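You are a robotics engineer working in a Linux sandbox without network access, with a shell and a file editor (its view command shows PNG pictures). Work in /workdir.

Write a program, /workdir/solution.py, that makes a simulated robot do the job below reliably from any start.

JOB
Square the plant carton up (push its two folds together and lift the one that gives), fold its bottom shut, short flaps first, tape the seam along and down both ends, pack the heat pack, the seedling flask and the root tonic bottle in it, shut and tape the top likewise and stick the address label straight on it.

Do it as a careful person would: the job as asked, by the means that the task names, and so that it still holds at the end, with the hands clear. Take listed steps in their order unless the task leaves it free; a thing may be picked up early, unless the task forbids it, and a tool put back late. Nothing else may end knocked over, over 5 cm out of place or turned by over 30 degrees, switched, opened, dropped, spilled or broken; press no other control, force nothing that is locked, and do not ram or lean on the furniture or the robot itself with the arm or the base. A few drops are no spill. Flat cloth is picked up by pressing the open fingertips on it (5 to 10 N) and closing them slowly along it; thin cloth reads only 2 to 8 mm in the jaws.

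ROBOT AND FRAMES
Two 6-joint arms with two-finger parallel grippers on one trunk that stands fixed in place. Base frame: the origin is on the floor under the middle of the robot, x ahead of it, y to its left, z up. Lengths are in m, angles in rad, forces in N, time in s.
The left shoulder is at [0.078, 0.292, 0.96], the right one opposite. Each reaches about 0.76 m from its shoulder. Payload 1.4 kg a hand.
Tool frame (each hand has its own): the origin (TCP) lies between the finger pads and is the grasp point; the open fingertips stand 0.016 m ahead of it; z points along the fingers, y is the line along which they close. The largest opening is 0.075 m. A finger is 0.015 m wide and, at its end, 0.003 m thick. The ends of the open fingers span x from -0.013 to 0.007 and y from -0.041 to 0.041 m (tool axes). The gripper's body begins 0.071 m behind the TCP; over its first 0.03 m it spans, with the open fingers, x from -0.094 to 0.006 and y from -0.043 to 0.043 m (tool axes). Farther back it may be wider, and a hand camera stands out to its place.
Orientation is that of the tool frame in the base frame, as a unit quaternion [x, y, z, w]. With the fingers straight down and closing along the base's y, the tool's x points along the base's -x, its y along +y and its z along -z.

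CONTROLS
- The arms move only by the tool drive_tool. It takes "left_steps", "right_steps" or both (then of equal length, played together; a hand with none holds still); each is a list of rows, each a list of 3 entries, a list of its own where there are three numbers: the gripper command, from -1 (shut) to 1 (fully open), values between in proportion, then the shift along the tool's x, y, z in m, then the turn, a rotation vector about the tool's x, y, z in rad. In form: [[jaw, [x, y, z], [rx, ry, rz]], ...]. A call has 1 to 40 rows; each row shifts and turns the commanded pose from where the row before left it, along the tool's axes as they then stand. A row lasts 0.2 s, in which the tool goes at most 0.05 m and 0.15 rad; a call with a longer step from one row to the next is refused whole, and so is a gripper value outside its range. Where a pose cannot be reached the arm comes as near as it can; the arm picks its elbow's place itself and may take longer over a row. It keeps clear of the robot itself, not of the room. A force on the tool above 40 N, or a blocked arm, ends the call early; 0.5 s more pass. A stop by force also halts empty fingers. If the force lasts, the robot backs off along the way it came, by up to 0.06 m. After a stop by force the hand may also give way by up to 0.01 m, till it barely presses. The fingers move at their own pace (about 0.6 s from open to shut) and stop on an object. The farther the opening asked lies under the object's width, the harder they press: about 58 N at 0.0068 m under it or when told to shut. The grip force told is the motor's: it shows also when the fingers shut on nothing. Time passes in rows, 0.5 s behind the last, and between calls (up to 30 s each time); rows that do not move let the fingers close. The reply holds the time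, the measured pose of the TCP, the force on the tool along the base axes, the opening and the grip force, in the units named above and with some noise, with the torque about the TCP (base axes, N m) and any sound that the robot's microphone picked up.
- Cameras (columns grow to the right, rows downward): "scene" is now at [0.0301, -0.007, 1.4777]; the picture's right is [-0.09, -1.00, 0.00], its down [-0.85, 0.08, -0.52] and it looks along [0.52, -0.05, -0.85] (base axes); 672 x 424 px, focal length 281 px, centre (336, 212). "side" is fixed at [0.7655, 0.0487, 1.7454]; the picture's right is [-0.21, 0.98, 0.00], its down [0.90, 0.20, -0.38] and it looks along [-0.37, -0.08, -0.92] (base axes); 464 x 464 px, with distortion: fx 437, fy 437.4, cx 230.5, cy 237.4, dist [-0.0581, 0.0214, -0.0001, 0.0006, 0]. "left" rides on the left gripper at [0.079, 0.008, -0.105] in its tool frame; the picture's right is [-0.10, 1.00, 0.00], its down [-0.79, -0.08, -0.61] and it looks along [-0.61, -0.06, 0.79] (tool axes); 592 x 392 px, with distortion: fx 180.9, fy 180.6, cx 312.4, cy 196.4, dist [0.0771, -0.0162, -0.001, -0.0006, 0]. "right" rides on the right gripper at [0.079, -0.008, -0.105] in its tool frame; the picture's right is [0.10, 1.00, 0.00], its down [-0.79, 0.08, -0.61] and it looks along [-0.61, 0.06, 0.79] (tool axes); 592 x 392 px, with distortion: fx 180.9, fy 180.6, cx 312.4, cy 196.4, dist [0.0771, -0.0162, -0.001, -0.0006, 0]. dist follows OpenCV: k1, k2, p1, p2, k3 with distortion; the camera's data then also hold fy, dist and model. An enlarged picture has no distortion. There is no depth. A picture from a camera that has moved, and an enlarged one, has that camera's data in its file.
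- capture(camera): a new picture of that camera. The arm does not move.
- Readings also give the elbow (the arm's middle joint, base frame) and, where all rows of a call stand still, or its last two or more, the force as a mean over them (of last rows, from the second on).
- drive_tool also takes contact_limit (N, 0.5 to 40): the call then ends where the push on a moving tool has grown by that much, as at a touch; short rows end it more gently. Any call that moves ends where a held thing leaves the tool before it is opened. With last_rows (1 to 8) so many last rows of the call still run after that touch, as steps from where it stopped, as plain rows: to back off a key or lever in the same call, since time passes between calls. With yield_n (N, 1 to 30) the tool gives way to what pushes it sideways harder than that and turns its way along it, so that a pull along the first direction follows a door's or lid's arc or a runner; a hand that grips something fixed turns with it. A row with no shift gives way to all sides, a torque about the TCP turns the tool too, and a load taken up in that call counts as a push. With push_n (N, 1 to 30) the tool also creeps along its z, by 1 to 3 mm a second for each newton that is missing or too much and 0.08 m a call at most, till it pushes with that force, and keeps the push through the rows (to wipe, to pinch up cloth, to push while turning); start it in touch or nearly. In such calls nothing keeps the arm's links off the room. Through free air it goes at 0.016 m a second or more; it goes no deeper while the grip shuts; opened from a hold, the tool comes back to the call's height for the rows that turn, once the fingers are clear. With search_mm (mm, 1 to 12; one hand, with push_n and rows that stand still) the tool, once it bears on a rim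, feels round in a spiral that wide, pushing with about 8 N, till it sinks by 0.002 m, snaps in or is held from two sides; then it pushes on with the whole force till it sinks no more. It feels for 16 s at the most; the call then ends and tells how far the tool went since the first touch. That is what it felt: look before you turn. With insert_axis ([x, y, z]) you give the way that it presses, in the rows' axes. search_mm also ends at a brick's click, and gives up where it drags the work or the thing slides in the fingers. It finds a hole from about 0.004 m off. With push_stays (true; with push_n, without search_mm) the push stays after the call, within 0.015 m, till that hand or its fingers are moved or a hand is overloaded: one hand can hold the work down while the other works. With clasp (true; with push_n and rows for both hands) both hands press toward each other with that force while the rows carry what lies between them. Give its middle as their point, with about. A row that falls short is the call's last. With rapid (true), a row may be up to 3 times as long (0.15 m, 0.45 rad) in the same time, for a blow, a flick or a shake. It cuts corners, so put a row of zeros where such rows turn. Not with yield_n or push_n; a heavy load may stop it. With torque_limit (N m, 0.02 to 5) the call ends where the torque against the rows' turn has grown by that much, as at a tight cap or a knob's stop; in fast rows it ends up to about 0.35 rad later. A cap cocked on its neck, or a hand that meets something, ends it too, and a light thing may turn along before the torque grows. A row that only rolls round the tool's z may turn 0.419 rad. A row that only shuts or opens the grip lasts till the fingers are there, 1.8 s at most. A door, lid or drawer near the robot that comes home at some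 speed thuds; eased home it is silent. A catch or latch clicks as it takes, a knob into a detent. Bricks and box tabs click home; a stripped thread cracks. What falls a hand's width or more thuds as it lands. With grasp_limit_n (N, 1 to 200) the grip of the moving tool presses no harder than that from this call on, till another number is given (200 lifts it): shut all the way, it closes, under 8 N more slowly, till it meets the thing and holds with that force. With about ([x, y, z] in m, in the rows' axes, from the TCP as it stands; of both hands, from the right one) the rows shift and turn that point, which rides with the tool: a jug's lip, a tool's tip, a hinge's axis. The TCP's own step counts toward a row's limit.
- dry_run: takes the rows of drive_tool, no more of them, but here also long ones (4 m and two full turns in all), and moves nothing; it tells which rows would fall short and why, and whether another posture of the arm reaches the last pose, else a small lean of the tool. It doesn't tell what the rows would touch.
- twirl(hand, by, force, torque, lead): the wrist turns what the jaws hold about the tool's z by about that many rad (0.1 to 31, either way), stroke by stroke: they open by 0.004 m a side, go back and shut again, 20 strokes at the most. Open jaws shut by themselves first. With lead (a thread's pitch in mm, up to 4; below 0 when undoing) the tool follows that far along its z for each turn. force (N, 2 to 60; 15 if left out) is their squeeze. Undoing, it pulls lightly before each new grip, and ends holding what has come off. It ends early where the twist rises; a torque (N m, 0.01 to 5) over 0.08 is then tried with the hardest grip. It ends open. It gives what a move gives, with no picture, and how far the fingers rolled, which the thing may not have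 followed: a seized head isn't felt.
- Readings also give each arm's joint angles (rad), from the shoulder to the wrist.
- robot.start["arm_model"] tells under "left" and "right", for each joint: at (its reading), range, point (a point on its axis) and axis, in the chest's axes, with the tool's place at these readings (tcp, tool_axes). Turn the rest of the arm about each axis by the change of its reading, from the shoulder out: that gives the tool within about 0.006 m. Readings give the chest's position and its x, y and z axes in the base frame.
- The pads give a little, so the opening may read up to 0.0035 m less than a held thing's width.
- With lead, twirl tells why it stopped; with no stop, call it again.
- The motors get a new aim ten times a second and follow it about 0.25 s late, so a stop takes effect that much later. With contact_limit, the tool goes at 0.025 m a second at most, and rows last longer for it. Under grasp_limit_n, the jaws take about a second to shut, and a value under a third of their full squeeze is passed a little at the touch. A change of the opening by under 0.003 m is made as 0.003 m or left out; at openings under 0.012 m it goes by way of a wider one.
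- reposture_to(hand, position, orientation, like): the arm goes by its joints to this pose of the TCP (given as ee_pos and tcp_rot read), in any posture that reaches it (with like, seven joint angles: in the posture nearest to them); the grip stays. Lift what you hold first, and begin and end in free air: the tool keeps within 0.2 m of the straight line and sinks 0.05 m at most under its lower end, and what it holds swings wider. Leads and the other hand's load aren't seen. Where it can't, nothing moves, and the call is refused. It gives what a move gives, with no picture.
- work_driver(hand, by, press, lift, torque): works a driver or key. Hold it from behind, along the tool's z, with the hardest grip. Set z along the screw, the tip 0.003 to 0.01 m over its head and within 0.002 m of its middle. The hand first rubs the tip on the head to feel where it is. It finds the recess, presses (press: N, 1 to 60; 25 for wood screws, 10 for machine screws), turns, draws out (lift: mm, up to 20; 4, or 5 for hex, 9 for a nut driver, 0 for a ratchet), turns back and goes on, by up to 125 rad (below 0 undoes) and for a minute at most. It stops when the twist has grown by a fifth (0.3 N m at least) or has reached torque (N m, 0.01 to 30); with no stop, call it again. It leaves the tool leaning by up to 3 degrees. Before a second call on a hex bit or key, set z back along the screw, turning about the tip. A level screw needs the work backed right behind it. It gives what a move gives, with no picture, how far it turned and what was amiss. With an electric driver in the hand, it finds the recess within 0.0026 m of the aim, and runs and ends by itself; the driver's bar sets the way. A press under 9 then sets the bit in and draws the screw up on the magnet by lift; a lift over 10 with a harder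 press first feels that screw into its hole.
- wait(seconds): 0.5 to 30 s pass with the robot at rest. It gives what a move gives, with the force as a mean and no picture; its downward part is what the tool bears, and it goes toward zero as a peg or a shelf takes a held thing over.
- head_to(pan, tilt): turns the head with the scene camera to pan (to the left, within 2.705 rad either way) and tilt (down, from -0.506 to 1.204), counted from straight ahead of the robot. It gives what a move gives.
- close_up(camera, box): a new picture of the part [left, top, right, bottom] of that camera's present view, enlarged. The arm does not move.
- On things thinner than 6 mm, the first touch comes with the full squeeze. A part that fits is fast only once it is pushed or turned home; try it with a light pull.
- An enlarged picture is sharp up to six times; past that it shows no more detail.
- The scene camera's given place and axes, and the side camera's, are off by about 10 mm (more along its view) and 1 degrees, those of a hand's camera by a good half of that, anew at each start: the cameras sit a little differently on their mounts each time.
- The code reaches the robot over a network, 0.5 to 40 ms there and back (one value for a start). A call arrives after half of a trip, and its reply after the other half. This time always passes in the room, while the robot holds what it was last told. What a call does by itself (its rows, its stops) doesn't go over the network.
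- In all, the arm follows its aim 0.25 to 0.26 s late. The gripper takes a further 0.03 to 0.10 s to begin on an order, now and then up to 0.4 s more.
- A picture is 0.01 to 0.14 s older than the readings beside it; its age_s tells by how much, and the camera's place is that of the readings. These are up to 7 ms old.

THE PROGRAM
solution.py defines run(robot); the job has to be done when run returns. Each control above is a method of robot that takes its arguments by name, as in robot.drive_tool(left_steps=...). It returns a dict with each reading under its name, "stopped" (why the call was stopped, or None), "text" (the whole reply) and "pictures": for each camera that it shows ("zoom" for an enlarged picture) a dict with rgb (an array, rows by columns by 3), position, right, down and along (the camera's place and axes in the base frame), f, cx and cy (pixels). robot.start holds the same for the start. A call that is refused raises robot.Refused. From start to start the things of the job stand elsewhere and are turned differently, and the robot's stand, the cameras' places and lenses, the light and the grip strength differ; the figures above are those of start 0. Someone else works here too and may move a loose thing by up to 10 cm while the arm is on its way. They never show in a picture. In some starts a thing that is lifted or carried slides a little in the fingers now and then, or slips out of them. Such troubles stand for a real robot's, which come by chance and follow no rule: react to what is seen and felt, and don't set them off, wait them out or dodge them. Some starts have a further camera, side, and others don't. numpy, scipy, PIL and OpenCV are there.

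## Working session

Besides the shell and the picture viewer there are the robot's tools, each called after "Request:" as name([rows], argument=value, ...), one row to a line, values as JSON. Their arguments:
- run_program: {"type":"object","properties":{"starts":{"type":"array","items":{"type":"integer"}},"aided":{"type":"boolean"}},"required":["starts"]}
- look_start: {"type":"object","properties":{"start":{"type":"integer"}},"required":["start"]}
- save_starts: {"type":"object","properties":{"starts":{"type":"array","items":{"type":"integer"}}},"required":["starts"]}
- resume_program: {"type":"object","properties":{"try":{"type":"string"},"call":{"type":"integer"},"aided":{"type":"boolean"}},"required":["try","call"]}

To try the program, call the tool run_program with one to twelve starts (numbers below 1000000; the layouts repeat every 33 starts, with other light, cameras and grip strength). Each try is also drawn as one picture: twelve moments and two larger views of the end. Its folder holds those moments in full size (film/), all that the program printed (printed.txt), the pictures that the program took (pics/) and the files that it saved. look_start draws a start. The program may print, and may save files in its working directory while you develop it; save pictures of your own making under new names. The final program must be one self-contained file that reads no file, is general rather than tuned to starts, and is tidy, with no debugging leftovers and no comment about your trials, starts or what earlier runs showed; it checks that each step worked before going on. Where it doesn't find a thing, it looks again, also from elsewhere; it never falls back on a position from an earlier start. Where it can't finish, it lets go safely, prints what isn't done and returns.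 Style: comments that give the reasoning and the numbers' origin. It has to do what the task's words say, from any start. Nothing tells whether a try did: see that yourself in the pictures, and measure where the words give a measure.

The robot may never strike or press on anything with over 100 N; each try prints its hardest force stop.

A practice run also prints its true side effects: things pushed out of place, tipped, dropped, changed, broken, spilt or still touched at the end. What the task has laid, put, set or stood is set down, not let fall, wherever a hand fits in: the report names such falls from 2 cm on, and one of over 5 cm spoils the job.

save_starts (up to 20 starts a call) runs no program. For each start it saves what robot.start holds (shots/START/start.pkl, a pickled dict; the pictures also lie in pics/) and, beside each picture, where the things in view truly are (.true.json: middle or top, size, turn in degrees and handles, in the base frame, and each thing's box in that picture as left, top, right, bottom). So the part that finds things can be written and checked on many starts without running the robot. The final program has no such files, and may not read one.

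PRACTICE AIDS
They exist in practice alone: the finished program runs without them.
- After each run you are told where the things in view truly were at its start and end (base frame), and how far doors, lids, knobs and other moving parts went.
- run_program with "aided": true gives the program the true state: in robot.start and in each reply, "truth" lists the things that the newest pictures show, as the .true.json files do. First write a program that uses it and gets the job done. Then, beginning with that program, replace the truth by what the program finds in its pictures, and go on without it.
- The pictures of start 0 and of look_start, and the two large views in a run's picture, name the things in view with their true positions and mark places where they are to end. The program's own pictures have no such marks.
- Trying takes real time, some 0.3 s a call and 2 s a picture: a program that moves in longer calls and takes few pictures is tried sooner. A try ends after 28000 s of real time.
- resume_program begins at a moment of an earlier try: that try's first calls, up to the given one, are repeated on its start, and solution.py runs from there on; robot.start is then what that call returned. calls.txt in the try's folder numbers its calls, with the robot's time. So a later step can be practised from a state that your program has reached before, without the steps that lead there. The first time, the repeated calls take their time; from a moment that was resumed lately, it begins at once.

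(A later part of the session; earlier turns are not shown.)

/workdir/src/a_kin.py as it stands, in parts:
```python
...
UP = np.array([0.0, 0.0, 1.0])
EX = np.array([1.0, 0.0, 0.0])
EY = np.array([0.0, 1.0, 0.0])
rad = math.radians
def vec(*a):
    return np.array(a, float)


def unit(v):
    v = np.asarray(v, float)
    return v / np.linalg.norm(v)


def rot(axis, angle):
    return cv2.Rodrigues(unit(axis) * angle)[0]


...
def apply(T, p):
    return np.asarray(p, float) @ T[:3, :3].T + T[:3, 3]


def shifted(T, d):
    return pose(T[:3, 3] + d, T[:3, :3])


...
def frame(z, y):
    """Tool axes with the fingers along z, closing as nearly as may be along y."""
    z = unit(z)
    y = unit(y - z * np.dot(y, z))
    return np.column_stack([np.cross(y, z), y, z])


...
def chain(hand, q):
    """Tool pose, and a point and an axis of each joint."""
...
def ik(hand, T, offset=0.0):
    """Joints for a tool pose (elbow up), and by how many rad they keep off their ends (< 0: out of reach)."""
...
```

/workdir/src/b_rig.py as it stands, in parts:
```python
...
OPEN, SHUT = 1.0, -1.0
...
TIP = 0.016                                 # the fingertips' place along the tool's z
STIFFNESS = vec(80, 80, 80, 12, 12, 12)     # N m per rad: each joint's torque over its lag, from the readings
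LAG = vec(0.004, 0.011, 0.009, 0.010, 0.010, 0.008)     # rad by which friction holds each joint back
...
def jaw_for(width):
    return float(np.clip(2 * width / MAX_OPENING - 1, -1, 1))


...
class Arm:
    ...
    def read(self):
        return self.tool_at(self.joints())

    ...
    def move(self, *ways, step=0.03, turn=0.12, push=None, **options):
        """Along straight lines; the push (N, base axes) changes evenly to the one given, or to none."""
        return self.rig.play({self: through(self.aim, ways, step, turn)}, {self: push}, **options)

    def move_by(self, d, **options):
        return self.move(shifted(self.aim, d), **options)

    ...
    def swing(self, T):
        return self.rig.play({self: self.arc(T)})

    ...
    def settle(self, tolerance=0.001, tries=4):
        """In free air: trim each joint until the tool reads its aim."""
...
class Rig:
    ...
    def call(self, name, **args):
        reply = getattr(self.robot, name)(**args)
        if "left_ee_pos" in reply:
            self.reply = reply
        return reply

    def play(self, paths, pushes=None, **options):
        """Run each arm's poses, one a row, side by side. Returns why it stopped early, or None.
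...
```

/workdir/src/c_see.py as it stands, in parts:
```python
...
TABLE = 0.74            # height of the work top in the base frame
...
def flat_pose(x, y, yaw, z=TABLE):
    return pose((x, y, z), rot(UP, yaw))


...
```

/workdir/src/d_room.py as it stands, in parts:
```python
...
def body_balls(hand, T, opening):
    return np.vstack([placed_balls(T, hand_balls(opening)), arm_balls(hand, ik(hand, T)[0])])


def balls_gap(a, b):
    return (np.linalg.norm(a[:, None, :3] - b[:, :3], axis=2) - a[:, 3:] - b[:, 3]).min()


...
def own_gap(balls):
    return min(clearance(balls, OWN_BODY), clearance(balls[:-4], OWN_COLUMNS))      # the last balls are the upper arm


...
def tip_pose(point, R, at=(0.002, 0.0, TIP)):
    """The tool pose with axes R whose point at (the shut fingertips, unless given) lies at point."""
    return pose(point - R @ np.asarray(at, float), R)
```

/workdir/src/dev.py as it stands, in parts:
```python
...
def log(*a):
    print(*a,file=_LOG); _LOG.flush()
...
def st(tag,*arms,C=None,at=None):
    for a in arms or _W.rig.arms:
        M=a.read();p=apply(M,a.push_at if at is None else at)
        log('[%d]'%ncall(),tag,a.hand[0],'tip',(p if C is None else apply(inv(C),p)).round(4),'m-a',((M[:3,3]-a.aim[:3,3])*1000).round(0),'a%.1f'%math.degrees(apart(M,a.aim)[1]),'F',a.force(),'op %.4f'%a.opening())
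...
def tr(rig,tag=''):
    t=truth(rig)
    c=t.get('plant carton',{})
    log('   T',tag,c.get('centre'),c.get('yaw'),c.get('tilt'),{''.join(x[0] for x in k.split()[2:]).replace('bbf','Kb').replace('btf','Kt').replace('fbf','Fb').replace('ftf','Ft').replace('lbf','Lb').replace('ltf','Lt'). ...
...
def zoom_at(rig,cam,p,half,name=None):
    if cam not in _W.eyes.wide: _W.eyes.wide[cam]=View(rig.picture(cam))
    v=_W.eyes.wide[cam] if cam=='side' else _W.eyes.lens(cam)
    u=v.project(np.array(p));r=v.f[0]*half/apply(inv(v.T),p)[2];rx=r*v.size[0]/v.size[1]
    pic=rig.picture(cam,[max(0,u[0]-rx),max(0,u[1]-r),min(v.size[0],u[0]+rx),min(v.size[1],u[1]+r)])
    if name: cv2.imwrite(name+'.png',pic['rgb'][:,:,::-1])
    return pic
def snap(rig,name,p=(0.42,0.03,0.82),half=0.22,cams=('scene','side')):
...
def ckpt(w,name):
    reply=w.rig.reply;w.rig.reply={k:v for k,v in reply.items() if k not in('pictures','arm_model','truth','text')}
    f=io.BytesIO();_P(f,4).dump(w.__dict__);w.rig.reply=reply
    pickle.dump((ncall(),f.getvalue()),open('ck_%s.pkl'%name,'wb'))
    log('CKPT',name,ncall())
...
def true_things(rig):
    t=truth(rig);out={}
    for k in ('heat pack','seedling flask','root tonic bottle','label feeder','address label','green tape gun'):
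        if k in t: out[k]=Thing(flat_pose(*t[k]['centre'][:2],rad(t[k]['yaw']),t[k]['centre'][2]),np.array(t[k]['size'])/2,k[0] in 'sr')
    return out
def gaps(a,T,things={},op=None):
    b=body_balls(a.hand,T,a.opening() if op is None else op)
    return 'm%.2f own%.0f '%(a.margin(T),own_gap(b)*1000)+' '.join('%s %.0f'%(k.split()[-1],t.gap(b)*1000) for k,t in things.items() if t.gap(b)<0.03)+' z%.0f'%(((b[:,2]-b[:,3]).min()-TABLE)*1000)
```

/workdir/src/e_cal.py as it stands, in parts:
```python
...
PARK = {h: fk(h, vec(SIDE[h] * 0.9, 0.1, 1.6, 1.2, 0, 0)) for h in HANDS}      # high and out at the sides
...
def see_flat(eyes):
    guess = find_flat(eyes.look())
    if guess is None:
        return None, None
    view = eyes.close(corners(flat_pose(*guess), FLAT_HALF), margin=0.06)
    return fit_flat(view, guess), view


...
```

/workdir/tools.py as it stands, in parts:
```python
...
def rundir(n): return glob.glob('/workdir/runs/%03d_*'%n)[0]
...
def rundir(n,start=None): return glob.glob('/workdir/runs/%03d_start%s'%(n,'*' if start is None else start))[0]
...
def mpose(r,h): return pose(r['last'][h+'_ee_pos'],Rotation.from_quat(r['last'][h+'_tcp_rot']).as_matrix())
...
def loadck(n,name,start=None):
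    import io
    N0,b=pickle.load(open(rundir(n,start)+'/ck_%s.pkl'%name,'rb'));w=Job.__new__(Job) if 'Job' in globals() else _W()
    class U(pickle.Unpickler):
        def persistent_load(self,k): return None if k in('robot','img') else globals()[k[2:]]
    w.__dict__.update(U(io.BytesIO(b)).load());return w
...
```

Request:
resume_program(try="runs/017_start17", call=45, aided=true)

```text
start 17: the program ran to its end; ended at 94 s after 22 calls; force stops 0; side effects: mo carton back is still touched; mo carton front bottom is still touched; mo carton back bottom is still touched; picture: runs/020_start17/film.png
truly, at the start (base frame, m): plant carton middle [0.467, 0.049, 0.742], turned -86.0 degrees; heat pack middle [0.593, 0.217, 0.751], turned 60.0 degrees; plant carton inside top [0.418, 0.046, 0.818], turned -86.0 degrees; seedling flask middle [0.442, 0.234, 0.779], turned 173.0 degrees; root tonic bottle middle [0.711, 0.214, 0.781], turned 143.0 degrees; address label middle [0.585, -0.263, 0.815], turned -128.0 degrees; plant carton back bottom flap middle [0.383, -0.106, 0.751], turned to 0.0 degrees (shut 90.0, open 0.0); plant carton front bottom flap middle [0.374, 0.044, 0.742], turned to 0.0 degrees (shut 90.0, open 0.0); plant carton left bottom flap middle [0.375, 0.079, 0.748], turned to 0.0 degrees (shut 90.0, open 0.0); plant carton back wall middle [0.477, -0.1, 0.751], turned to 178.0 degrees (shut 90.0, open 0.0); plant carton left wall middle [0.465, 0.085, 0.748], turned to 2.0 degrees (shut 90.0, open 0.0); plant carton back top flap middle [0.57, -0.094, 0.751], turned to 0.0 degrees (shut 90.0, open 0.0); plant carton front top flap middle [0.561, 0.055, 0.742], turned to 0.0 degrees (shut 90.0, open 0.0);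 plant carton left top flap middle [0.555, 0.09, 0.748], turned to 0.0 degrees (shut 90.0, open 0.0); green tape gun middle [0.517, 0.37, 0.769], turned 1.0 degrees
truly, at the end (base frame, m): plant carton middle [0.485, 0.057, 0.746], turned -90.0 degrees; heat pack middle [0.593, 0.217, 0.751], turned 60.0 degrees; plant carton inside top [0.436, 0.055, 0.822], turned -90.0 degrees; seedling flask middle [0.442, 0.234, 0.779], turned 173.0 degrees; root tonic bottle middle [0.711, 0.214, 0.781], turned 143.0 degrees; address label middle [0.585, -0.264, 0.815], turned -128.0 degrees; plant carton back wall middle [0.484, -0.093, 0.749], turned to 178.0 degrees (shut 90.0, open 0.0); plant carton front bottom flap middle [0.392, 0.058, 0.745], turned to -0.1 degrees (shut 90.0, open 0.0); plant carton back bottom flap middle [0.391, -0.093, 0.754], turned to -7.3 degrees (shut 90.0, open 0.0); plant carton right bottom flap middle [0.394, -0.127, 0.742], turned to 0.0 degrees (shut 90.0, open 0.0); plant carton back top flap middle [0.578, -0.094, 0.749], turned to 0.0 degrees (shut 90.0, open 0.0); plant carton left bottom flap middle [0.396, 0.092, 0.753], turned to 0.0 degrees (shut 90.0, open 0.0); plant carton left wall middle [0.486, 0.092, 0.753], turned to 2.0 degrees (shut 90.0, open 0.0); label feeder middle [0.605, -0.279, 0.777], turned -128.0 degrees; plant carton front top flap middle [0.579, 0.056, 0.746], turned to 0.8 degrees (shut 90.0, open 0.0); plant carton left top flap middle [0.576, 0.091, 0.754], turned to -0.3 degrees (shut 90.0, open 0.0)
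truly, parts that move: plant carton back bottom flap turns from 90 (shut) to 0 (open) degrees: 0 at the start, -15.1 to 0 on the way, -7.3 at the end; plant carton front bottom flap turns from 90 (shut) to 0 (open) degrees: 0 at the start, -0.1 to 0 on the way, -0.1 at the end; plant carton left bottom flap turns from 90 (shut) to 0 (open) degrees: 0 at the start, 0 to 0 on the way, 0 at the end; plant carton back wall turns from 90 (shut) to 0 (open) degrees: 178 at the start, 178 to 178 on the way, 178 at the end; plant carton left wall turns from 90 (shut) to 0 (open) degrees: 2 at the start, 2 to 2 on the way, 2 at the end; plant carton back top flap turns from 90 (shut) to 0 (open) degrees: 0 at the start, -0.9 to 0 on the way, 0 at the end; plant carton front top flap turns from 90 (shut) to 0 (open) degrees: 0 at the start, 0 to 0.8 on the way, 0.8 at the end; plant carton left top flap turns from 90 (shut) to 0 (open) degrees: 0 at the start, -0.3 to 0 on the way, -0.3 at the end
```

```bash
cd /workdir; R=$(./last); cat $R/log.txt; ./mont 2 700 $R/z*.png $R/s_*.png
```

```text
m0.77 own-6  z0 | m0.52 own93  z11 0.08249003275293985
[48] hold r tip [-0.003  -0.0991  0.0074] m-a [-3.  1. -5.] a0.6 F [ 6.4  1.  14.1] op 0.0000
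  !! call 50 drive_tool None ["left hand out of reach, approached as far as the arm can: row 4 (row 4: the arm would meet the robot's body; short by 0.005 m and 0.0 rad)"]
[50] above l tip [-0.1373  0.0124  0.0176] m-a [0. 0. 0.] a0.0 F [-0.4  3.5  4.6] op 0.0000
  !! call 51 drive_tool None ["left hand out of reach, approached as far as the arm can: row 1 (row 1: the arm would meet the robot's body; short by 0.006 m and 0.017 rad)"]
[51] down l tip [-0.1369  0.013   0.0158] m-a [0. 0. 0.] a0.0 F [-1.3  1.6  4.3] op 0.0000
CKPT edge 52
[53] in l tip [-0.1257  0.0116  0.0098] m-a [ 4. -3.  4.] a0.8 F [-5.  -1.   3.2] op 0.0000
[55] arc10 l tip [-0.1248  0.012   0.0147] m-a [ 2. -3. -5.] a0.2 F [-2.1 -4.7 -5.4] op 0.0000
   T  [0.468, 0.049, 0.746] -87.0 2 {'Kb': -3.0, 'Kt': 0.0, 'bw': 178.0, 'Fb': -0.1, 'Ft': 0.0, 'Lb': 0.0, 'Lt': 0.0, 'lw': 2.0, 'Rb': 0.0}
[58] arc25 l tip [-0.1216  0.0137  0.0248] m-a [ -1.  -1. -12.] a1.5 F [-1.5 -5.1 -8.1] op 0.0000
   T  [0.471, 0.05, 0.746] -87.0 2 {'Kb': -10.3, 'Kt': -0.0, 'bw': 178.0, 'Fb': -0.1, 'Ft': 0.0, 'Lb': 0.0, 'Lt': 0.0, 'lw': 2.0, 'Rb': 0.0}
[61] arc45 l tip [-0.1134  0.0207  0.0334] m-a [ -8.   5. -24.] a4.0 F [-4.1  0.7 -8. ] op 0.0000
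   T  [0.479, 0.054, 0.746] -89.0 2 {'Kb': -15.1, 'Kt': -0.9, 'bw': 178.0, 'Fb': -0.1, 'Ft': 0.8, 'Lb': 0.0, 'Lt': -0.3, 'lw': 2.0, 'Rb': 0.0}
[64] deep l tip [-0.1064  0.0236  0.0084] m-a [-15.   7.   0.] a4.4 F [-11.6   6.   10.8] op 0.0000
[65] press l tip [-0.1076  0.0227  0.0017] m-a [-12.   6.  -2.] a3.6 F [-9.4  5.5 17.7] op 0.0000
   T  [0.485, 0.057, 0.746] -90.0 2 {'Kb': -7.3, 'Kt': 0.0, 'bw': 178.0, 'Fb': -0.1, 'Ft': 0.8, 'Lb': 0.0, 'Lt': -0.3, 'lw': 2.0, 'Rb': 0.0}
CKPT held 67
```

View /tmp/a.png

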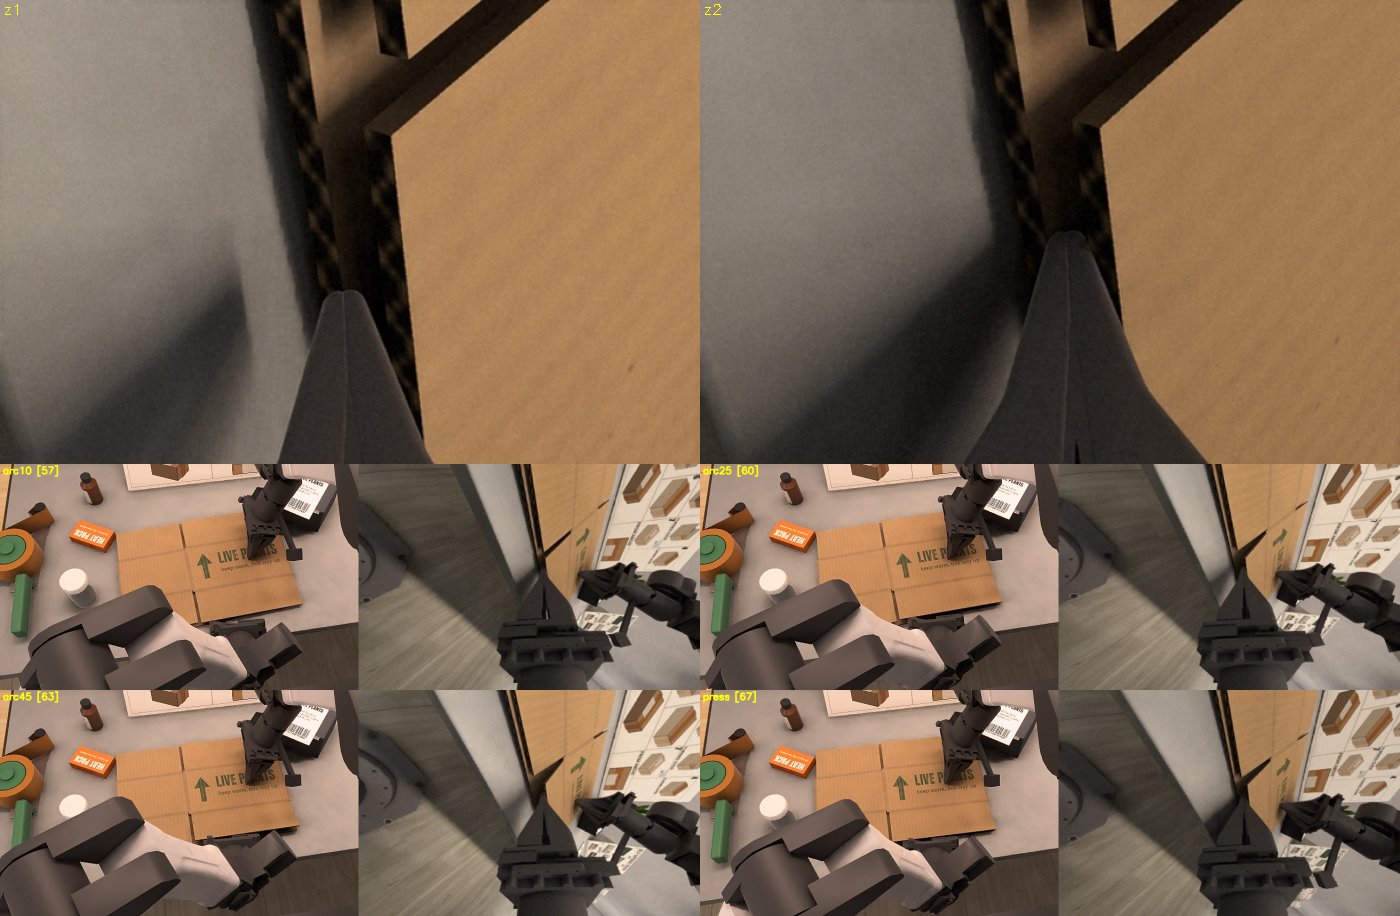

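```bash
cd /workdir; cat > exp/e16.py <<'E'
def main(w):
    rig,eyes=w.rig,w.eyes
    C=flat_pose(*w.flat);Y=C[:3,1];X=C[:3,0];L,R=rig.arms
    R.move_by(0.06*UP,step=0.02);R.swing(PARK['right'])
    L.move(L.read(),push=-4*UP);st('relax',L,C=C);snap(rig,'relax',cams=('scene','left'));tr(rig)
    T0=L.aim;last=0
    for op in (0.015,0.03,0.05,0.075):
        L.jaw=jaw_for(op);L.push_at=vec(0.002,-0.003-op/2,TIP)
        L.move(shifted(T0,T0[:3,1]*op/2),push=-4*UP,step=0.005);st('op',L,C=C);log(rig.reply['left_gripper_force']);snap(rig,'op%d'%(op*1000),cams=('scene','left'));tr(rig)
    ckpt(w,'pried')
    rig.call('wait',seconds=3)
    L.jaw=SHUT;L.push_at=vec(0.002,-0.003,TIP)
    L.move(T0,push=-4*UP,step=0.01);snap(rig,'shut',cams=('scene','left'));tr(rig)
    rig.call('wait',seconds=10);snap(rig,'shut2',cams=('scene','left'));tr(rig)
E
./mk exp/e16.py 20 held
```

```text
resume try runs/020_start17 call 67
```

Request:
resume_program(try="runs/020_start17", call=67, aided=true)

```text
start 17: the program ran to its end; ended at 120 s after 24 calls; force stops 0; side effects: none; picture: runs/021_start17/film.png
truly, at the start (base frame, m): plant carton middle [0.467, 0.049, 0.742], turned -86.0 degrees; heat pack middle [0.593, 0.217, 0.751], turned 60.0 degrees; plant carton inside top [0.418, 0.046, 0.818], turned -86.0 degrees; seedling flask middle [0.442, 0.234, 0.779], turned 173.0 degrees; root tonic bottle middle [0.711, 0.214, 0.781], turned 143.0 degrees; address label middle [0.585, -0.263, 0.815], turned -128.0 degrees; plant carton back bottom flap middle [0.383, -0.106, 0.751], turned to 0.0 degrees (shut 90.0, open 0.0); plant carton front bottom flap middle [0.374, 0.044, 0.742], turned to 0.0 degrees (shut 90.0, open 0.0); plant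 carton left bottom flap middle [0.375, 0.079, 0.748], turned to 0.0 degrees (shut 90.0, open 0.0); plant carton back wall middle [0.477, -0.1, 0.751], turned to 178.0 degrees (shut 90.0, open 0.0); plant carton left wall middle [0.465, 0.085, 0.748], turned to 2.0 degrees (shut 90.0, open 0.0); plant carton back top flap middle [0.57, -0.094, 0.751], turned to 0.0 degrees (shut 90.0, open 0.0); plant carton front top flap middle [0.561, 0.055, 0.742], turned to 0.0 degrees (shut 90.0, open 0.0); plant carton left top flap middle [0.555, 0.09, 0.748], turned to 0.0 degrees (shut 90.0, open 0.0); green tape gun middle [0.517, 0.37, 0.769], turned 1.0 degrees
truly, at the end (base frame, m): plant carton middle [0.531, 0.055, 0.742], turned -89.0 degrees; heat pack middle [0.593, 0.217, 0.751], turned 60.0 degrees; plant carton inside top [0.481, 0.053, 0.818], turned -89.0 degrees; seedling flask middle [0.442, 0.234, 0.779], turned 173.0 degrees; root tonic bottle middle [0.711, 0.214, 0.781], turned 143.0 degrees; address label middle [0.585, -0.264, 0.815], turned -128.0 degrees; plant carton front bottom flap middle [0.437, 0.052, 0.742], turned to 0.3 degrees (shut 90.0, open 0.0); plant carton left bottom flap middle [0.44, 0.087, 0.748], turned to 0.1 degrees (shut 90.0, open 0.0); plant carton back bottom flap middle [0.441, -0.098, 0.752], turned to -1.7 degrees (shut 90.0, open 0.0); plant carton right bottom flap middle [0.445, -0.133, 0.745], turned to 0.5 degrees (shut 90.0, open 0.0); plant carton left wall middle [0.53, 0.09, 0.748], turned to 2.0 degrees (shut 90.0, open 0.0); plant carton back wall middle [0.534, -0.095, 0.751], turned to 178.0 degrees (shut 90.0, open 0.0); plant carton front top flap middle [0.624, 0.057, 0.742], turned to 0.8 degrees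 (shut 90.0, open 0.0); plant carton left top flap middle [0.62, 0.092, 0.749], turned to -0.4 degrees (shut 90.0, open 0.0); plant carton back top flap middle [0.628, -0.093, 0.751], turned to -0.1 degrees (shut 90.0, open 0.0); label feeder middle [0.605, -0.279, 0.777], turned -128.0 degrees
truly, parts that move: plant carton back bottom flap turns from 90 (shut) to 0 (open) degrees: 0 at the start, -15.1 to 0 on the way, -1.7 at the end; plant carton front bottom flap turns from 90 (shut) to 0 (open) degrees: 0 at the start, -1.5 to 0.3 on the way, 0.3 at the end; plant carton left bottom flap turns from 90 (shut) to 0 (open) degrees: 0 at the start, 0 to 0.1 on the way, 0.1 at the end; plant carton back wall turns from 90 (shut) to 0 (open) degrees: 178 at the start, 175.2 to 178 on the way, 178 at the end; plant carton left wall turns from 90 (shut) to 0 (open) degrees: 2 at the start, 2 to 4.8 on the way, 2 at the end; plant carton back top flap turns from 90 (shut) to 0 (open) degrees: 0 at the start, -0.9 to 0.4 on the way, -0.1 at the end; plant carton front top flap turns from 90 (shut) to 0 (open) degrees: 0 at the start, 0 to 0.9 on the way, 0.8 at the end; plant carton left top flap turns from 90 (shut) to 0 (open) degrees: 0 at the start, -0.4 to 0 on the way, -0.4 at the end
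```

```bash
cd /workdir; R=$(./last); cat $R/log.txt; ./mont 2 700 $R/s_*.png
```

```text
[70] relax l tip [-0.1035  0.0218  0.0032] m-a [ 0. -0.  3.] a0.6 F [-1.7  2.3  6.3] op 0.0000
   T  [0.489, 0.057, 0.742] -90.0 0 {'Kb': -4.8, 'Kt': 0.4, 'bw': 176.3, 'Fb': -0.1, 'Ft': 0.7, 'Lb': 0.0, 'Lt': -0.3, 'lw': 3.7, 'Rb': 0.0}
[73] op l tip [-0.106   0.0206  0.0005] m-a [-2. -2. -0.] a0.8 F [-4.4  1.6  4.7] op 0.0146
0.0
   T  [0.497, 0.055, 0.744] -90.0 2 {'Kb': -3.5, 'Kt': -0.1, 'bw': 175.2, 'Fb': -1.5, 'Ft': 0.9, 'Lb': 0.0, 'Lt': -0.4, 'lw': 4.8, 'Rb': 0.0}
[76] op l tip [-0.1058  0.0201  0.0007] m-a [-2. -2.  0.] a0.9 F [-3.1 -2.4  0.6] op 0.0292
0.1
   T  [0.514, 0.055, 0.746] -89.0 3 {'Kb': -2.8, 'Kt': -0.1, 'bw': 175.6, 'Fb': -1.5, 'Ft': 0.9, 'Lb': 0.0, 'Lt': -0.4, 'lw': 4.4, 'Rb': 0.0}
[79] op l tip [-0.1053  0.0194  0.001 ] m-a [-2. -3.  0.] a1.1 F [-3.2  0.3  2.6] op 0.0503
0.1
   T  [0.531, 0.055, 0.742] -89.0 0 {'Kb': -1.7, 'Kt': -0.1, 'bw': 178.0, 'Fb': 0.3, 'Ft': 0.8, 'Lb': 0.1, 'Lt': -0.4, 'lw': 2.0, 'Rb': 0.5}
[82] op l tip [-0.1045  0.0192  0.0006] m-a [-1. -3.  0.] a1.0 F [-4.5  3.4  4.6] op 0.0748
0.0
   T  [0.531, 0.055, 0.742] -89.0 0 {'Kb': -1.7, 'Kt': -0.1, 'bw': 178.0, 'Fb': 0.3, 'Ft': 0.8, 'Lb': 0.1, 'Lt': -0.4, 'lw': 2.0, 'Rb': 0.5}
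CKPT pried 84
   T  [0.531, 0.055, 0.742] -89.0 0 {'Kb': -1.7, 'Kt': -0.1, 'bw': 178.0, 'Fb': 0.3, 'Ft': 0.8, 'Lb': 0.1, 'Lt': -0.4, 'lw': 2.0, 'Rb': 0.5}
   T  [0.531, 0.055, 0.742] -89.0 0 {'Kb': -1.7, 'Kt': -0.1, 'bw': 178.0, 'Fb': 0.3, 'Ft': 0.8, 'Lb': 0.1, 'Lt': -0.4, 'lw': 2.0, 'Rb': 0.5}
```

View /tmp/a.png

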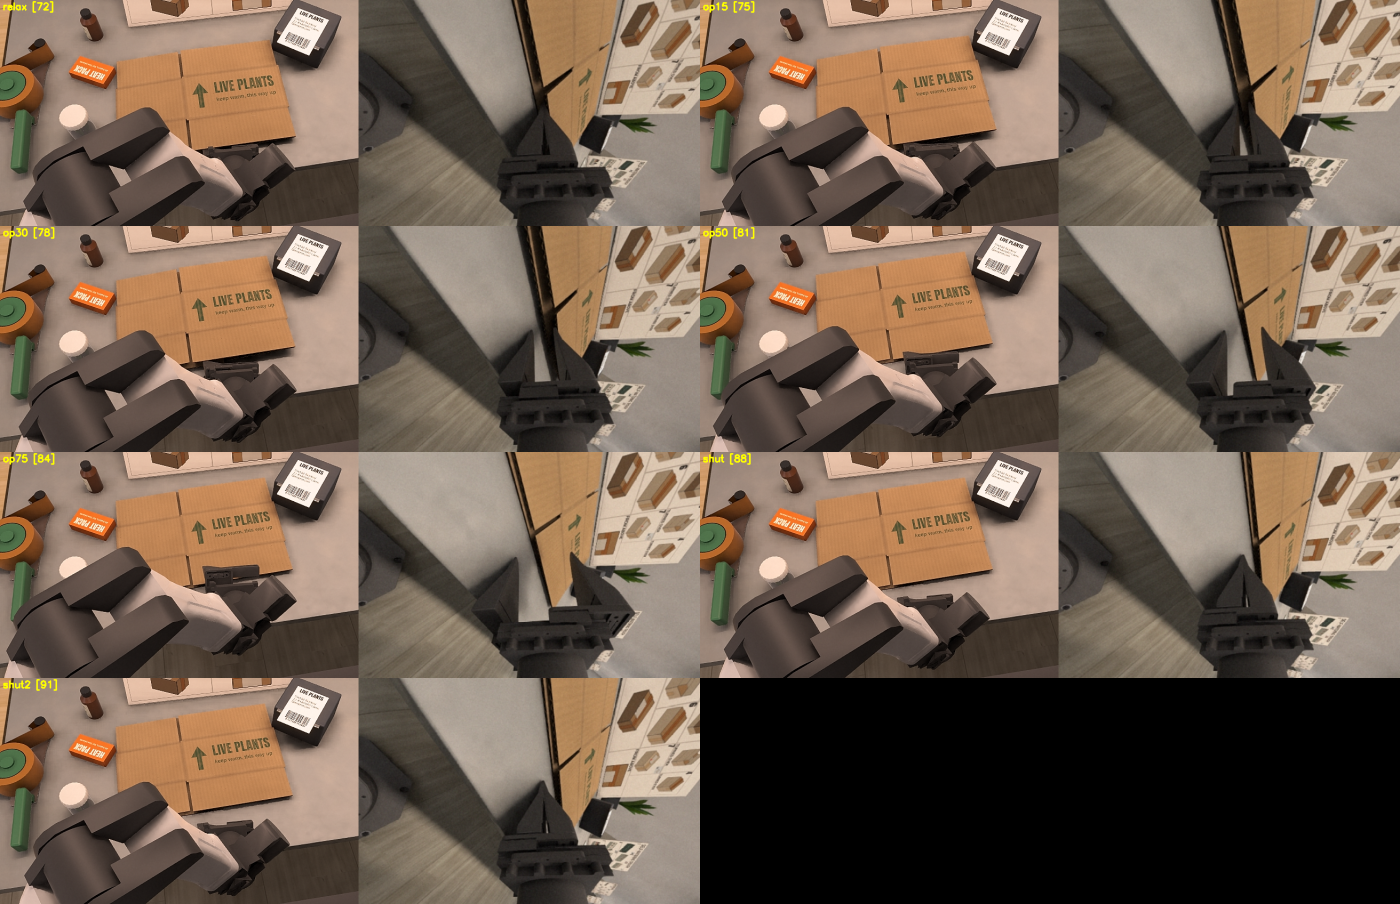

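```bash
cd /workdir; cat > /tmp/t.py <<'E'
exec(open('tools.py').read())
R=rundir(20);rec=pickle.load(open(R+'/rec.pkl','rb'));w=loadck(20,'held')
for r in rec:
    if r['name']!='drive_tool' or 'left_steps' not in r['args']: continue
    qt=ik('left',r['told']['left'])[0];M=mpose(r,'left');q=ik('left',M)[0]
    tool,pts,ax=chain('left',q);p=apply(tool,(0.002,0.003,TIP))
    J=np.cross(ax,p-pts) # 6x3
    tau=STIFFNESS*(qt-q);fr=STIFFNESS*LAG
    F=np.linalg.lstsq(J/fr[:,None],tau/fr,rcond=None)[0]
    print(r['n'],'tau',tau.round(2),'F',F.round(1),'res/fr',((tau-J@F)/fr).round(1),r['last']['left_contact_force'])
print(STIFFNESS*LAG);print(J)
Cc=J.T@np.diag(1/STIFFNESS)@J;print(Cc*1000)
E
python3 /tmp/t.py
```

```text
49 tau [-0.2   0.32  1.44 -0.2   0.17  0.13] F [ 0.2 -0.3  0.9] res/fr [-0.5  0.8  2.5 -0.8  0.4  0.9] [-0.2, -1.1, 3.0]
50 tau [ 0.03  1.83 -0.39 -0.25  0.05  0.07] F [ 1.4 -0.8 -0.5] res/fr [-0.5  2.2  0.  -0.3  0.6  0.4] [-0.4, 3.5, 4.6]
51 tau [ 0.55  3.1   0.79 -0.42 -0.18 -0.14] F [ 3.5 -1.2 -3.8] res/fr [-0.7  2.4  1.4 -1.2  1.3 -1.2] [-1.3, 1.6, 4.3]
53 tau [ 0.99  0.53  0.1  -0.28  0.02  0.07] F [ 3.7 -0.4 -1.8] res/fr [-0.1  0.2  0.7 -0.3  0.1  0.2] [-5.0, -1.0, 3.2]
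55 tau [ 1.16 -3.08  1.23  0.04  0.3   0.13] F [1.9 1.3 1. ] res/fr [ 0.6 -3.2  1.7  0.1 -1.   0.5] [-2.1, -4.7, -5.4]
58 tau [ 1.04 -3.86 -0.58  0.    0.56  0.25] F [1.5 1.2 3.7] res/fr [ 0.8 -2.9 -0.   0.7 -1.2  0.9] [-1.5, -5.1, -8.1]
61 tau [ 1.25 -4.96 -1.74 -0.25  0.8   0.34] F [2.5 0.6 5.5] res/fr [ 0.9 -3.1 -0.6  0.9 -1.4  0.9] [-4.1, 0.7, -8.0]
64 tau [ 2.57  1.85 -1.62 -1.08 -0.35  0.19] F [11.6 -2.8 -7.3] res/fr [-0.2  0.8 -0.  -0.   0.1  0.6] [-11.6, 6.0, 10.8]
65 tau [ 2.21  5.01  1.03 -0.23 -1.59 -0.13] F [  9.   -1.6 -15.7] res/fr [-0.1  0.1  0.2  0.2 -0.2  1.2] [-9.4, 5.5, 17.7]
[0.32  0.88  0.72  0.12  0.12  0.096]
[[ 0.3044  0.3101 -0.    ]
 [-0.0963  0.1973 -0.3896]
 [-0.1726  0.3535 -0.1908]
 [-0.0815  0.1669 -0.0476]
 [ 0.0765  0.1046  0.1319]
 [ 0.031  -0.0057  0.0337]]
[[ 2.7682 -0.301   2.1322]
 [-0.301   6.4859 -1.3324]
 [ 2.1322 -1.3324  4.0857]]
```

```bash
cd /workdir; cat > /tmp/t.py <<'E'
exec(open('tools.py').read())
C=flat_pose(0.532,-0.020,rad(1))
def Rf(yaw,p,sg,roll=0): return C[:3,:3]@rot(UP,rad(yaw))@rot(EY,rad(p))@rot(EX,rad(roll))@frame(EX,sg*UP)
def cands(hand,y,op,yaws):
    out=[]
    for sg in (1,-1):
      for yaw in yaws:
        for p in range(20,50,5):
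          for roll in (-20,-10,0,10,20):
            R=Rf(yaw,p,sg,roll);T=tip_pose(apply(C,(-0.135,y,0.005)),R,(0.002,-sg*op/2,TIP))
            m=ik(hand,T)[1]
            if m<0.12: continue
            b=body_balls(hand,T,op)
            if own_gap(b)<0.03 or (b[:,2]-b[:,3]).min()<TABLE-0.001: continue
            # slope of steeper side edge in carton x-z
            sl=[]
            for e in (vec(0,0,1),unit(vec(1,0,1))):
                d=C[:3,:3].T@R@e; sl.append(math.degrees(math.atan2(-d[2],d[0])))
            out.append((max(sl),sg,yaw,p,roll,m,b))
    return sorted(out,key=lambda a:a[0])
A=cands('left',0.07,0.075,range(-50,11,10));B=cands('right',-0.015,0,range(-10,51,10))
print([a[:5] for a in A[:5]]);print([a[:5] for a in B[:5]])
res=[]
for a in A[:150]:
    for b in B[:150]:
        g=balls_gap(a[6],b[6])
        if g>0.02: res.append((a[0]+b[0],g,a[:6],b[:6]))
for r in sorted(res)[:12]: print(np.round(r[:2],3),np.round(r[2],2),np.round(r[3],2))
E
python3 /tmp/t.py
```

```text
[(24.463357979674083, 1, 10, 20, 0), (25.000000000000007, 1, 0, 25, 0), (29.999999999999993, 1, 0, 30, 0), (29.999999999999993, 1, 0, 30, 10), (30.381255142470486, 1, -10, 30, 0)]
[(35.00000000000001, -1, 0, 35, -10), (35.00000000000001, -1, 0, 35, 0), (35.41318345329255, -1, -10, 35, -10), (36.358201353860174, -1, -10, 30, 0), (39.137826212645656, -1, 10, 35, 10)]
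[78.388  0.029] [ 35.96   1.   -50.    25.   -20.     0.19] [42.43 -1.   40.   35.   20.    0.45]
[83.407  0.041] [ 35.96   1.   -50.    25.   -20.     0.19] [47.45 -1.   50.   35.   10.    0.4 ]
[83.407  0.041] [ 35.96   1.   -50.    25.   -20.     0.19] [47.45 -1.   50.   35.   20.    0.44]
[83.565  0.021] [ 35.96   1.   -50.    25.   -20.     0.19] [47.61 -1.   40.   40.   20.    0.57]
[83.565  0.023] [ 35.96   1.   -50.    25.   -20.     0.19] [ 47.61  -1.    40.    40.   -10.     0.36]
[83.565  0.023] [ 35.96   1.   -50.    25.   -20.     0.19] [47.61 -1.   40.   40.    0.    0.54]
[83.565  0.025] [ 35.96   1.   -50.    25.   -20.     0.19] [47.61 -1.   40.   40.   10.    0.56]
[84.359  0.023] [ 41.93   1.   -50.    30.   -20.     0.41] [42.43 -1.   40.   35.   20.    0.45]
[84.453  0.02 ] [ 37.     1.   -40.    30.   -20.     0.41] [47.45 -1.   50.   35.   20.    0.44]
[84.453  0.02 ] [ 37.     1.   -40.    30.   -20.     0.41] [47.45 -1.   50.   35.   10.    0.4 ]
[84.453  0.023] [ 37.     1.   -40.    30.   -10.     0.38] [47.45 -1.   50.   35.   10.    0.4 ]
[88.505  0.022] [ 35.96   1.   -50.    25.   -20.     0.19] [52.55 -1.   40.   45.   10.    0.61]
```

```bash
cd /workdir; cat > exp/e17.py <<'E'
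def main(w):
    rig,eyes=w.rig,w.eyes
    L,R=rig.arms
    L.jaw=R.jaw=SHUT
    L.move_by(vec(-0.01,0,0.08));L.swing(PARK['left'])
    w.flat,_=see_flat(eyes);log(w.flat)
    C=flat_pose(*w.flat);Y=C[:3,1];X=C[:3,0]
    p=rad(33)
    RL=C[:3,:3]@rot(UP,-0.15)@rot(EY,p)@frame(EX,UP)
    RR=C[:3,:3]@rot(EX,0.5)@rot(EY,-0.3)@frame(-UP,EY)
    lead=vec(0.002,0.003,TIP); L.push_at=lead; R.push_at=tip=vec(0.002,0,TIP)
    def TL(x,z,y=0.0): return tip_pose(apply(C,(x,y,z)),RL,lead)
    TR=tip_pose(apply(C,(-0.02,-0.01,0.0125)),RR,tip)
    log(gaps(L,TL(-0.137,0.005),op=0),'|',gaps(R,TR,op=0), balls_gap(body_balls('left',TL(-0.11,0.01),0),body_balls('right',TR,0)))
    R.swing(shifted(TR,(0,0,0.05)));R.move(TR,step=0.02);R.move(TR,push=-16*UP-2*X);st('hold',R,C=C)
    L.swing(TL(-0.137,0.06))
    L.move(TL(-0.137,0.012),step=0.015);L.settle(0.0007);st('above',L,C=C)
    L.move(TL(-0.137,0.0065),step=0.003);L.settle(0.0007);st('down',L,C=C)
    zoom_at(rig,'left',apply(C,(-0.131,0.0,0.006)),0.025,'z1')
    ckpt(w,'edge')
    L.move(TL(-0.126,0.008),step=0.002,push=3*X);st('in',L,C=C)
    zoom_at(rig,'left',apply(C,(-0.131,0.0,0.006)),0.025,'z2');tr(rig)
    for i,(x,y) in enumerate(((-0.121,0.02),(-0.116,-0.02),(-0.112,0.02),(-0.110,-0.01))):
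        L.move(TL(x,0.011,y),step=0.008,push=5*X+1*UP+2*np.sign(y)*Y);st('saw',L,C=C)
    L.move(TL(-0.110,0.0085,-0.005),push=4*X);st('saw',L,C=C)
    zoom_at(rig,'left',apply(C,(-0.131,0.0,0.006)),0.025,'z3');tr(rig)
    L.push_at=vec(0.002,-0.003,TIP)
    L.move(L.read(),push=-18*UP);st('press',L,C=C);snap(rig,'press',cams=('scene','left')); tr(rig)
    ckpt(w,'held')
    R.move(R.aim);R.jaw=OPEN;R.move_by(0.05*UP)
    RR=C[:3,:3]@rot(EX,rad(35))@rot(EY,-0.2)@frame(-UP,EY)
    R.push_at=padR=vec(0.002,-0.0375,TIP)
    def TA(y,z): return tip_pose(apply(C,(-0.11,y,z)),RR,padR)
    log(gaps(R,TA(-0.19,0.002),true_things(rig),op=0.075))
    R.move(TA(-0.19,0.06));R.move(TA(-0.19,0.012));R.settle();R.move(TA(-0.19,0.002),step=0.004);st('down',R,C=C)
    R.move(TA(-0.177,0.002),step=0.003,push=3*Y);st('touch',C=C);snap(rig,'touch',cams=('scene','right'))
    ckpt(w,'touch')
    def arcp(th): return TA(-0.177+0.15*(1-math.cos(th)),0.002+0.15*math.sin(th))
    for a,b in ((0,6),(6,14),(14,26),(26,44)):
        t=rad(b)
        rig.play({R:[arcp(rad(t)) for t in np.arange(a+2,b+1,2)]},{R:3*Y*math.cos(t)+3*(UP*math.cos(t)+Y*math.sin(t))}); st('arc%d'%b,C=C); snap(rig,'arc%d'%b,cams=('scene','left')); tr(rig)
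    ckpt(w,'a44')
E
./mk exp/e17.py 21 pried
```

```text
resume try runs/021_start17 call 84
```

Request:
resume_program(try="runs/021_start17", call=84, aided=true)

```text
start 17: the program ran to its end; ended at 157 s after 49 calls; force stops 0; side effects: mo carton right bottom is still touched; mo carton front bottom is still touched; picture: runs/022_start17/film.png
truly, at the start (base frame, m): plant carton middle [0.467, 0.049, 0.742], turned -86.0 degrees; heat pack middle [0.593, 0.217, 0.751], turned 60.0 degrees; plant carton inside top [0.418, 0.046, 0.818], turned -86.0 degrees; seedling flask middle [0.442, 0.234, 0.779], turned 173.0 degrees; root tonic bottle middle [0.711, 0.214, 0.781], turned 143.0 degrees; address label middle [0.585, -0.263, 0.815], turned -128.0 degrees; plant carton back bottom flap middle [0.383, -0.106, 0.751], turned to 0.0 degrees (shut 90.0, open 0.0); plant carton front bottom flap middle [0.374, 0.044, 0.742], turned to 0.0 degrees (shut 90.0, open 0.0); plant carton left bottom flap middle [0.375, 0.079, 0.748], turned to 0.0 degrees (shut 90.0, open 0.0); plant carton back wall middle [0.477, -0.1, 0.751], turned to 178.0 degrees (shut 90.0, open 0.0); plant carton left wall middle [0.465, 0.085, 0.748], turned to 2.0 degrees (shut 90.0, open 0.0); plant carton back top flap middle [0.57, -0.094, 0.751], turned to 0.0 degrees (shut 90.0, open 0.0); plant carton front top flap middle [0.561, 0.055, 0.742], turned to 0.0 degrees (shut 90.0, open 0.0); plant carton left top flap middle [0.555, 0.09, 0.748], turned to 0.0 degrees (shut 90.0, open 0.0); green tape gun middle [0.517, 0.37, 0.769], turned 1.0 degrees
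truly, at the end (base frame, m): plant carton middle [0.543, 0.056, 0.742], turned -90.0 degrees; heat pack middle [0.593, 0.22, 0.751], turned 61.0 degrees; plant carton inside top [0.494, 0.056, 0.819], turned -90.0 degrees; seedling flask middle [0.442, 0.234, 0.779], turned 173.0 degrees; root tonic bottle middle [0.711, 0.214, 0.781], turned 143.0 degrees; address label middle [0.585, -0.264, 0.815], turned -128.0 degrees; plant carton front bottom flap middle [0.45, 0.056, 0.742], turned to -0.1 degrees (shut 90.0, open 0.0); plant carton back bottom flap middle [0.45, -0.046, 0.857], turned to -2.1 degrees (shut 90.0, open 0.0); plant carton right bottom flap middle [0.454, -0.104, 0.8], turned to 5.8 degrees (shut 90.0, open 0.0); plant carton left bottom flap middle [0.453, 0.116, 0.8], turned to 0.1 degrees (shut 90.0, open 0.0); plant carton back wall middle [0.544, -0.046, 0.855], turned to 133.1 degrees (shut 90.0, open 0.0); plant carton right wall middle [0.544, -0.106, 0.797], turned to 46.9 degrees (shut 90.0, open 0.0); plant carton left wall middle [0.543, 0.116, 0.8], turned to 46.9 degrees (shut 90.0, open 0.0); plant carton right top flap middle [0.634, -0.106, 0.797], turned to 0.2 degrees (shut 90.0, open 0.0); plant carton back top flap middle [0.638, -0.046, 0.855], turned to -0.1 degrees (shut 90.0, open 0.0); plant carton front top flap middle [0.637, 0.056, 0.742], turned to 0.7 degrees (shut 90.0, open 0.0)
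truly, parts that move: plant carton back bottom flap turns from 90 (shut) to 0 (open) degrees: 0 at the start, -7.3 to 0 on the way, -2.1 at the end; plant carton front bottom flap turns from 90 (shut) to 0 (open) degrees: 0 at the start, -1.5 to 0.3 on the way, -0.1 at the end; plant carton left bottom flap turns from 90 (shut) to 0 (open) degrees: 0 at the start, 0 to 0.1 on the way, 0.1 at the end; plant carton back wall turns from 90 (shut) to 0 (open) degrees: 178 at the start, 133.1 to 178 on the way, 133.1 at the end; plant carton left wall turns from 90 (shut) to 0 (open) degrees: 2 at the start, 2 to 46.9 on the way, 46.9 at the end; plant carton back top flap turns from 90 (shut) to 0 (open) degrees: 0 at the start, -0.1 to 0.4 on the way, -0.1 at the end; plant carton front top flap turns from 90 (shut) to 0 (open) degrees: 0 at the start, 0 to 0.9 on the way, 0.7 at the end; plant carton left top flap turns from 90 (shut) to 0 (open) degrees: 0 at the start, -0.4 to 0 on the way, -0.3 at the end
```

```bash
cd /workdir; R=$(./last); cat $R/log.txt; ./mont 3 460 $R/z*.png; cp /tmp/a.png /tmp/b.png; ./mont 2 700 $R/s_*.png; python3 -c "
import cv2,numpy as np
a=cv2.imread('/tmp/a.png');b=cv2.imread('/tmp/b.png');b=cv2.resize(b,(a.shape[1],b.shape[0]));cv2.imwrite('/tmp/a.png',np.vstack([b,a]))"
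```

```text
[ 0.5405 -0.0177  0.03  ]
m0.80 own33  z-0 | m0.81 own98  z10 0.01095653974635585
[91] hold r tip [-0.0265 -0.0084  0.0093] m-a [-6.  1. -3.] a0.8 F [ 3.2 -0.3 17.6] op 0.0000
[96] above l tip [-0.1369 -0.      0.0114] m-a [ 0.  0. -1.] a0.3 F [ 1.7 -3.7 -5.9] op 0.0000
[101] down l tip [-0.1381 -0.0003  0.006 ] m-a [-1. -0. -0.] a0.4 F [-0.4  3.1  0.9] op 0.0000
CKPT edge 102
[103] in l tip [-0.1291  0.001   0.0076] m-a [-3.  1. -0.] a0.5 F [-5.9 -1.1  2.3] op 0.0000
   T  [0.53, 0.055, 0.742] -89.0 0 {'Kb': -1.7, 'Kt': -0.1, 'bw': 178.0, 'Fb': 0.0, 'Ft': 0.8, 'Lb': 0.1, 'Lt': -0.4, 'lw': 2.0, 'Rb': 0.5}
[105] saw l tip [-0.1187  0.0229  0.0091] m-a [ 2.  3. -2.] a0.8 F [-1.1 -6.6  0. ] op 0.0000
[106] saw l tip [-0.1153  0.0013  0.0097] m-a [ 0. 20. -1.] a4.8 F [-7.   8.2  0.7] op 0.0000
[107] saw l tip [-0.1089  0.0183  0.0093] m-a [ 3. -2. -2.] a0.6 F [-3.  -6.6  0. ] op 0.0000
[108] saw l tip [-0.1091  0.0089  0.0087] m-a [ 0. 18. -2.] a4.4 F [-8.8  9.8  5.1] op 0.0000
[109] saw l tip [-0.107   0.0104  0.0082] m-a [ 2. 14. -1.] a4.1 F [-6.3  4.2  1.7] op 0.0000
   T  [0.543, 0.056, 0.742] -90.0 0 {'Kb': -6.2, 'Kt': -0.1, 'bw': 178.0, 'Fb': -0.0, 'Ft': 0.8, 'Lb': 0.1, 'Lt': -0.3, 'lw': 2.0, 'Rb': 0.5}
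[111] press l tip [-0.1123  0.013  -0.0017] m-a [-2.  2. -5.] a1.9 F [-4.2  3.4 19.9] op 0.0000
   T  [0.543, 0.056, 0.742] -90.0 0 {'Kb': -5.5, 'Kt': -0.1, 'bw': 178.0, 'Fb': -0.1, 'Ft': 0.8, 'Lb': 0.1, 'Lt': -0.3, 'lw': 2.0, 'Rb': 0.5}
CKPT held 113
m0.94 own111 feeder 9 label 4 z-1
[118] down r tip [-0.1122 -0.1908  0.0011] m-a [-2. -1. -1.] a0.5 F [-3.7  1.2  3.8] op 0.0751
[119] touch l tip [-0.1123  0.0133 -0.0016] m-a [-2.  2. -5.] a1.9 F [-3.9  1.7 19. ] op 0.0000
[119] touch r tip [-0.112  -0.1745  0.0018] m-a [-2.  2. -0.] a0.5 F [ 3.2 -4.1 -0.9] op 0.0751
CKPT touch 121
[122] arc6 l tip [-0.1123  0.0133 -0.0016] m-a [-2.  2. -5.] a1.9 F [-3.3  2.5 19.5] op 0.0000
[122] arc6 r tip [-0.1113 -0.1725  0.0172] m-a [-1.  3. -0.] a0.8 F [ 0.  -3.6 -2.5] op 0.0751
   T  [0.543, 0.056, 0.742] -90.0 0 {'Kb': -2.1, 'Kt': -0.1, 'bw': 172.4, 'Fb': -0.1, 'Ft': 0.8, 'Lb': 0.1, 'lw': 7.6, 'Rb': 2.7, 'rw': 7.7}
[125] arc14 l tip [-0.1123  0.0133 -0.0016] m-a [-2.  2. -5.] a1.9 F [-3.3  2.5 18.9] op 0.0000
[125] arc14 r tip [-0.1111 -0.1679  0.039 ] m-a [-1.  4.  1.] a0.7 F [-1.2 -3.5 -4.9] op 0.0751
   T  [0.543, 0.056, 0.742] -90.0 0 {'Kb': -2.1, 'Kt': -0.1, 'bw': 164.0, 'Fb': -0.1, 'Ft': 0.7, 'Lb': 0.1, 'lw': 16.0, 'Rb': 3.1, 'rw': 16.0}
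[128] arc26 l tip [-0.1123  0.0133 -0.0016] m-a [-2.  2. -5.] a1.9 F [-3.6  0.8 18.9] op 0.0000
[128] arc26 r tip [-0.1104 -0.1558  0.0692] m-a [-0.  5.  2.] a1.2 F [ 2.8 -3.  -5.5] op 0.0751
   T  [0.543, 0.056, 0.742] -90.0 0 {'Kb': -2.1, 'Kt': -0.1, 'bw': 151.7, 'Fb': -0.1, 'Lb': 0.1, 'lw': 28.3, 'Rb': 3.9, 'Rt': 0.2, 'rw': 28.3}
[131] arc44 l tip [-0.1122  0.0133 -0.0016] m-a [-2.  2. -5.] a1.9 F [-4.3  1.8 19.5] op 0.0000
[131] arc44 r tip [-0.1092 -0.1258  0.1077] m-a [0. 8. 2.] a1.8 F [ 4.9 -2.8 -4.2] op 0.0751
   T  [0.543, 0.056, 0.742] -90.0 0 {'Kb': -2.1, 'Kt': -0.1, 'bw': 133.1, 'Fb': -0.1, 'Ft': 0.7, 'Lb': 0.1, 'lw': 46.9, 'Rb': 5.8, 'Rt': 0.2, 'rw': 46.9}
CKPT a44 133
```

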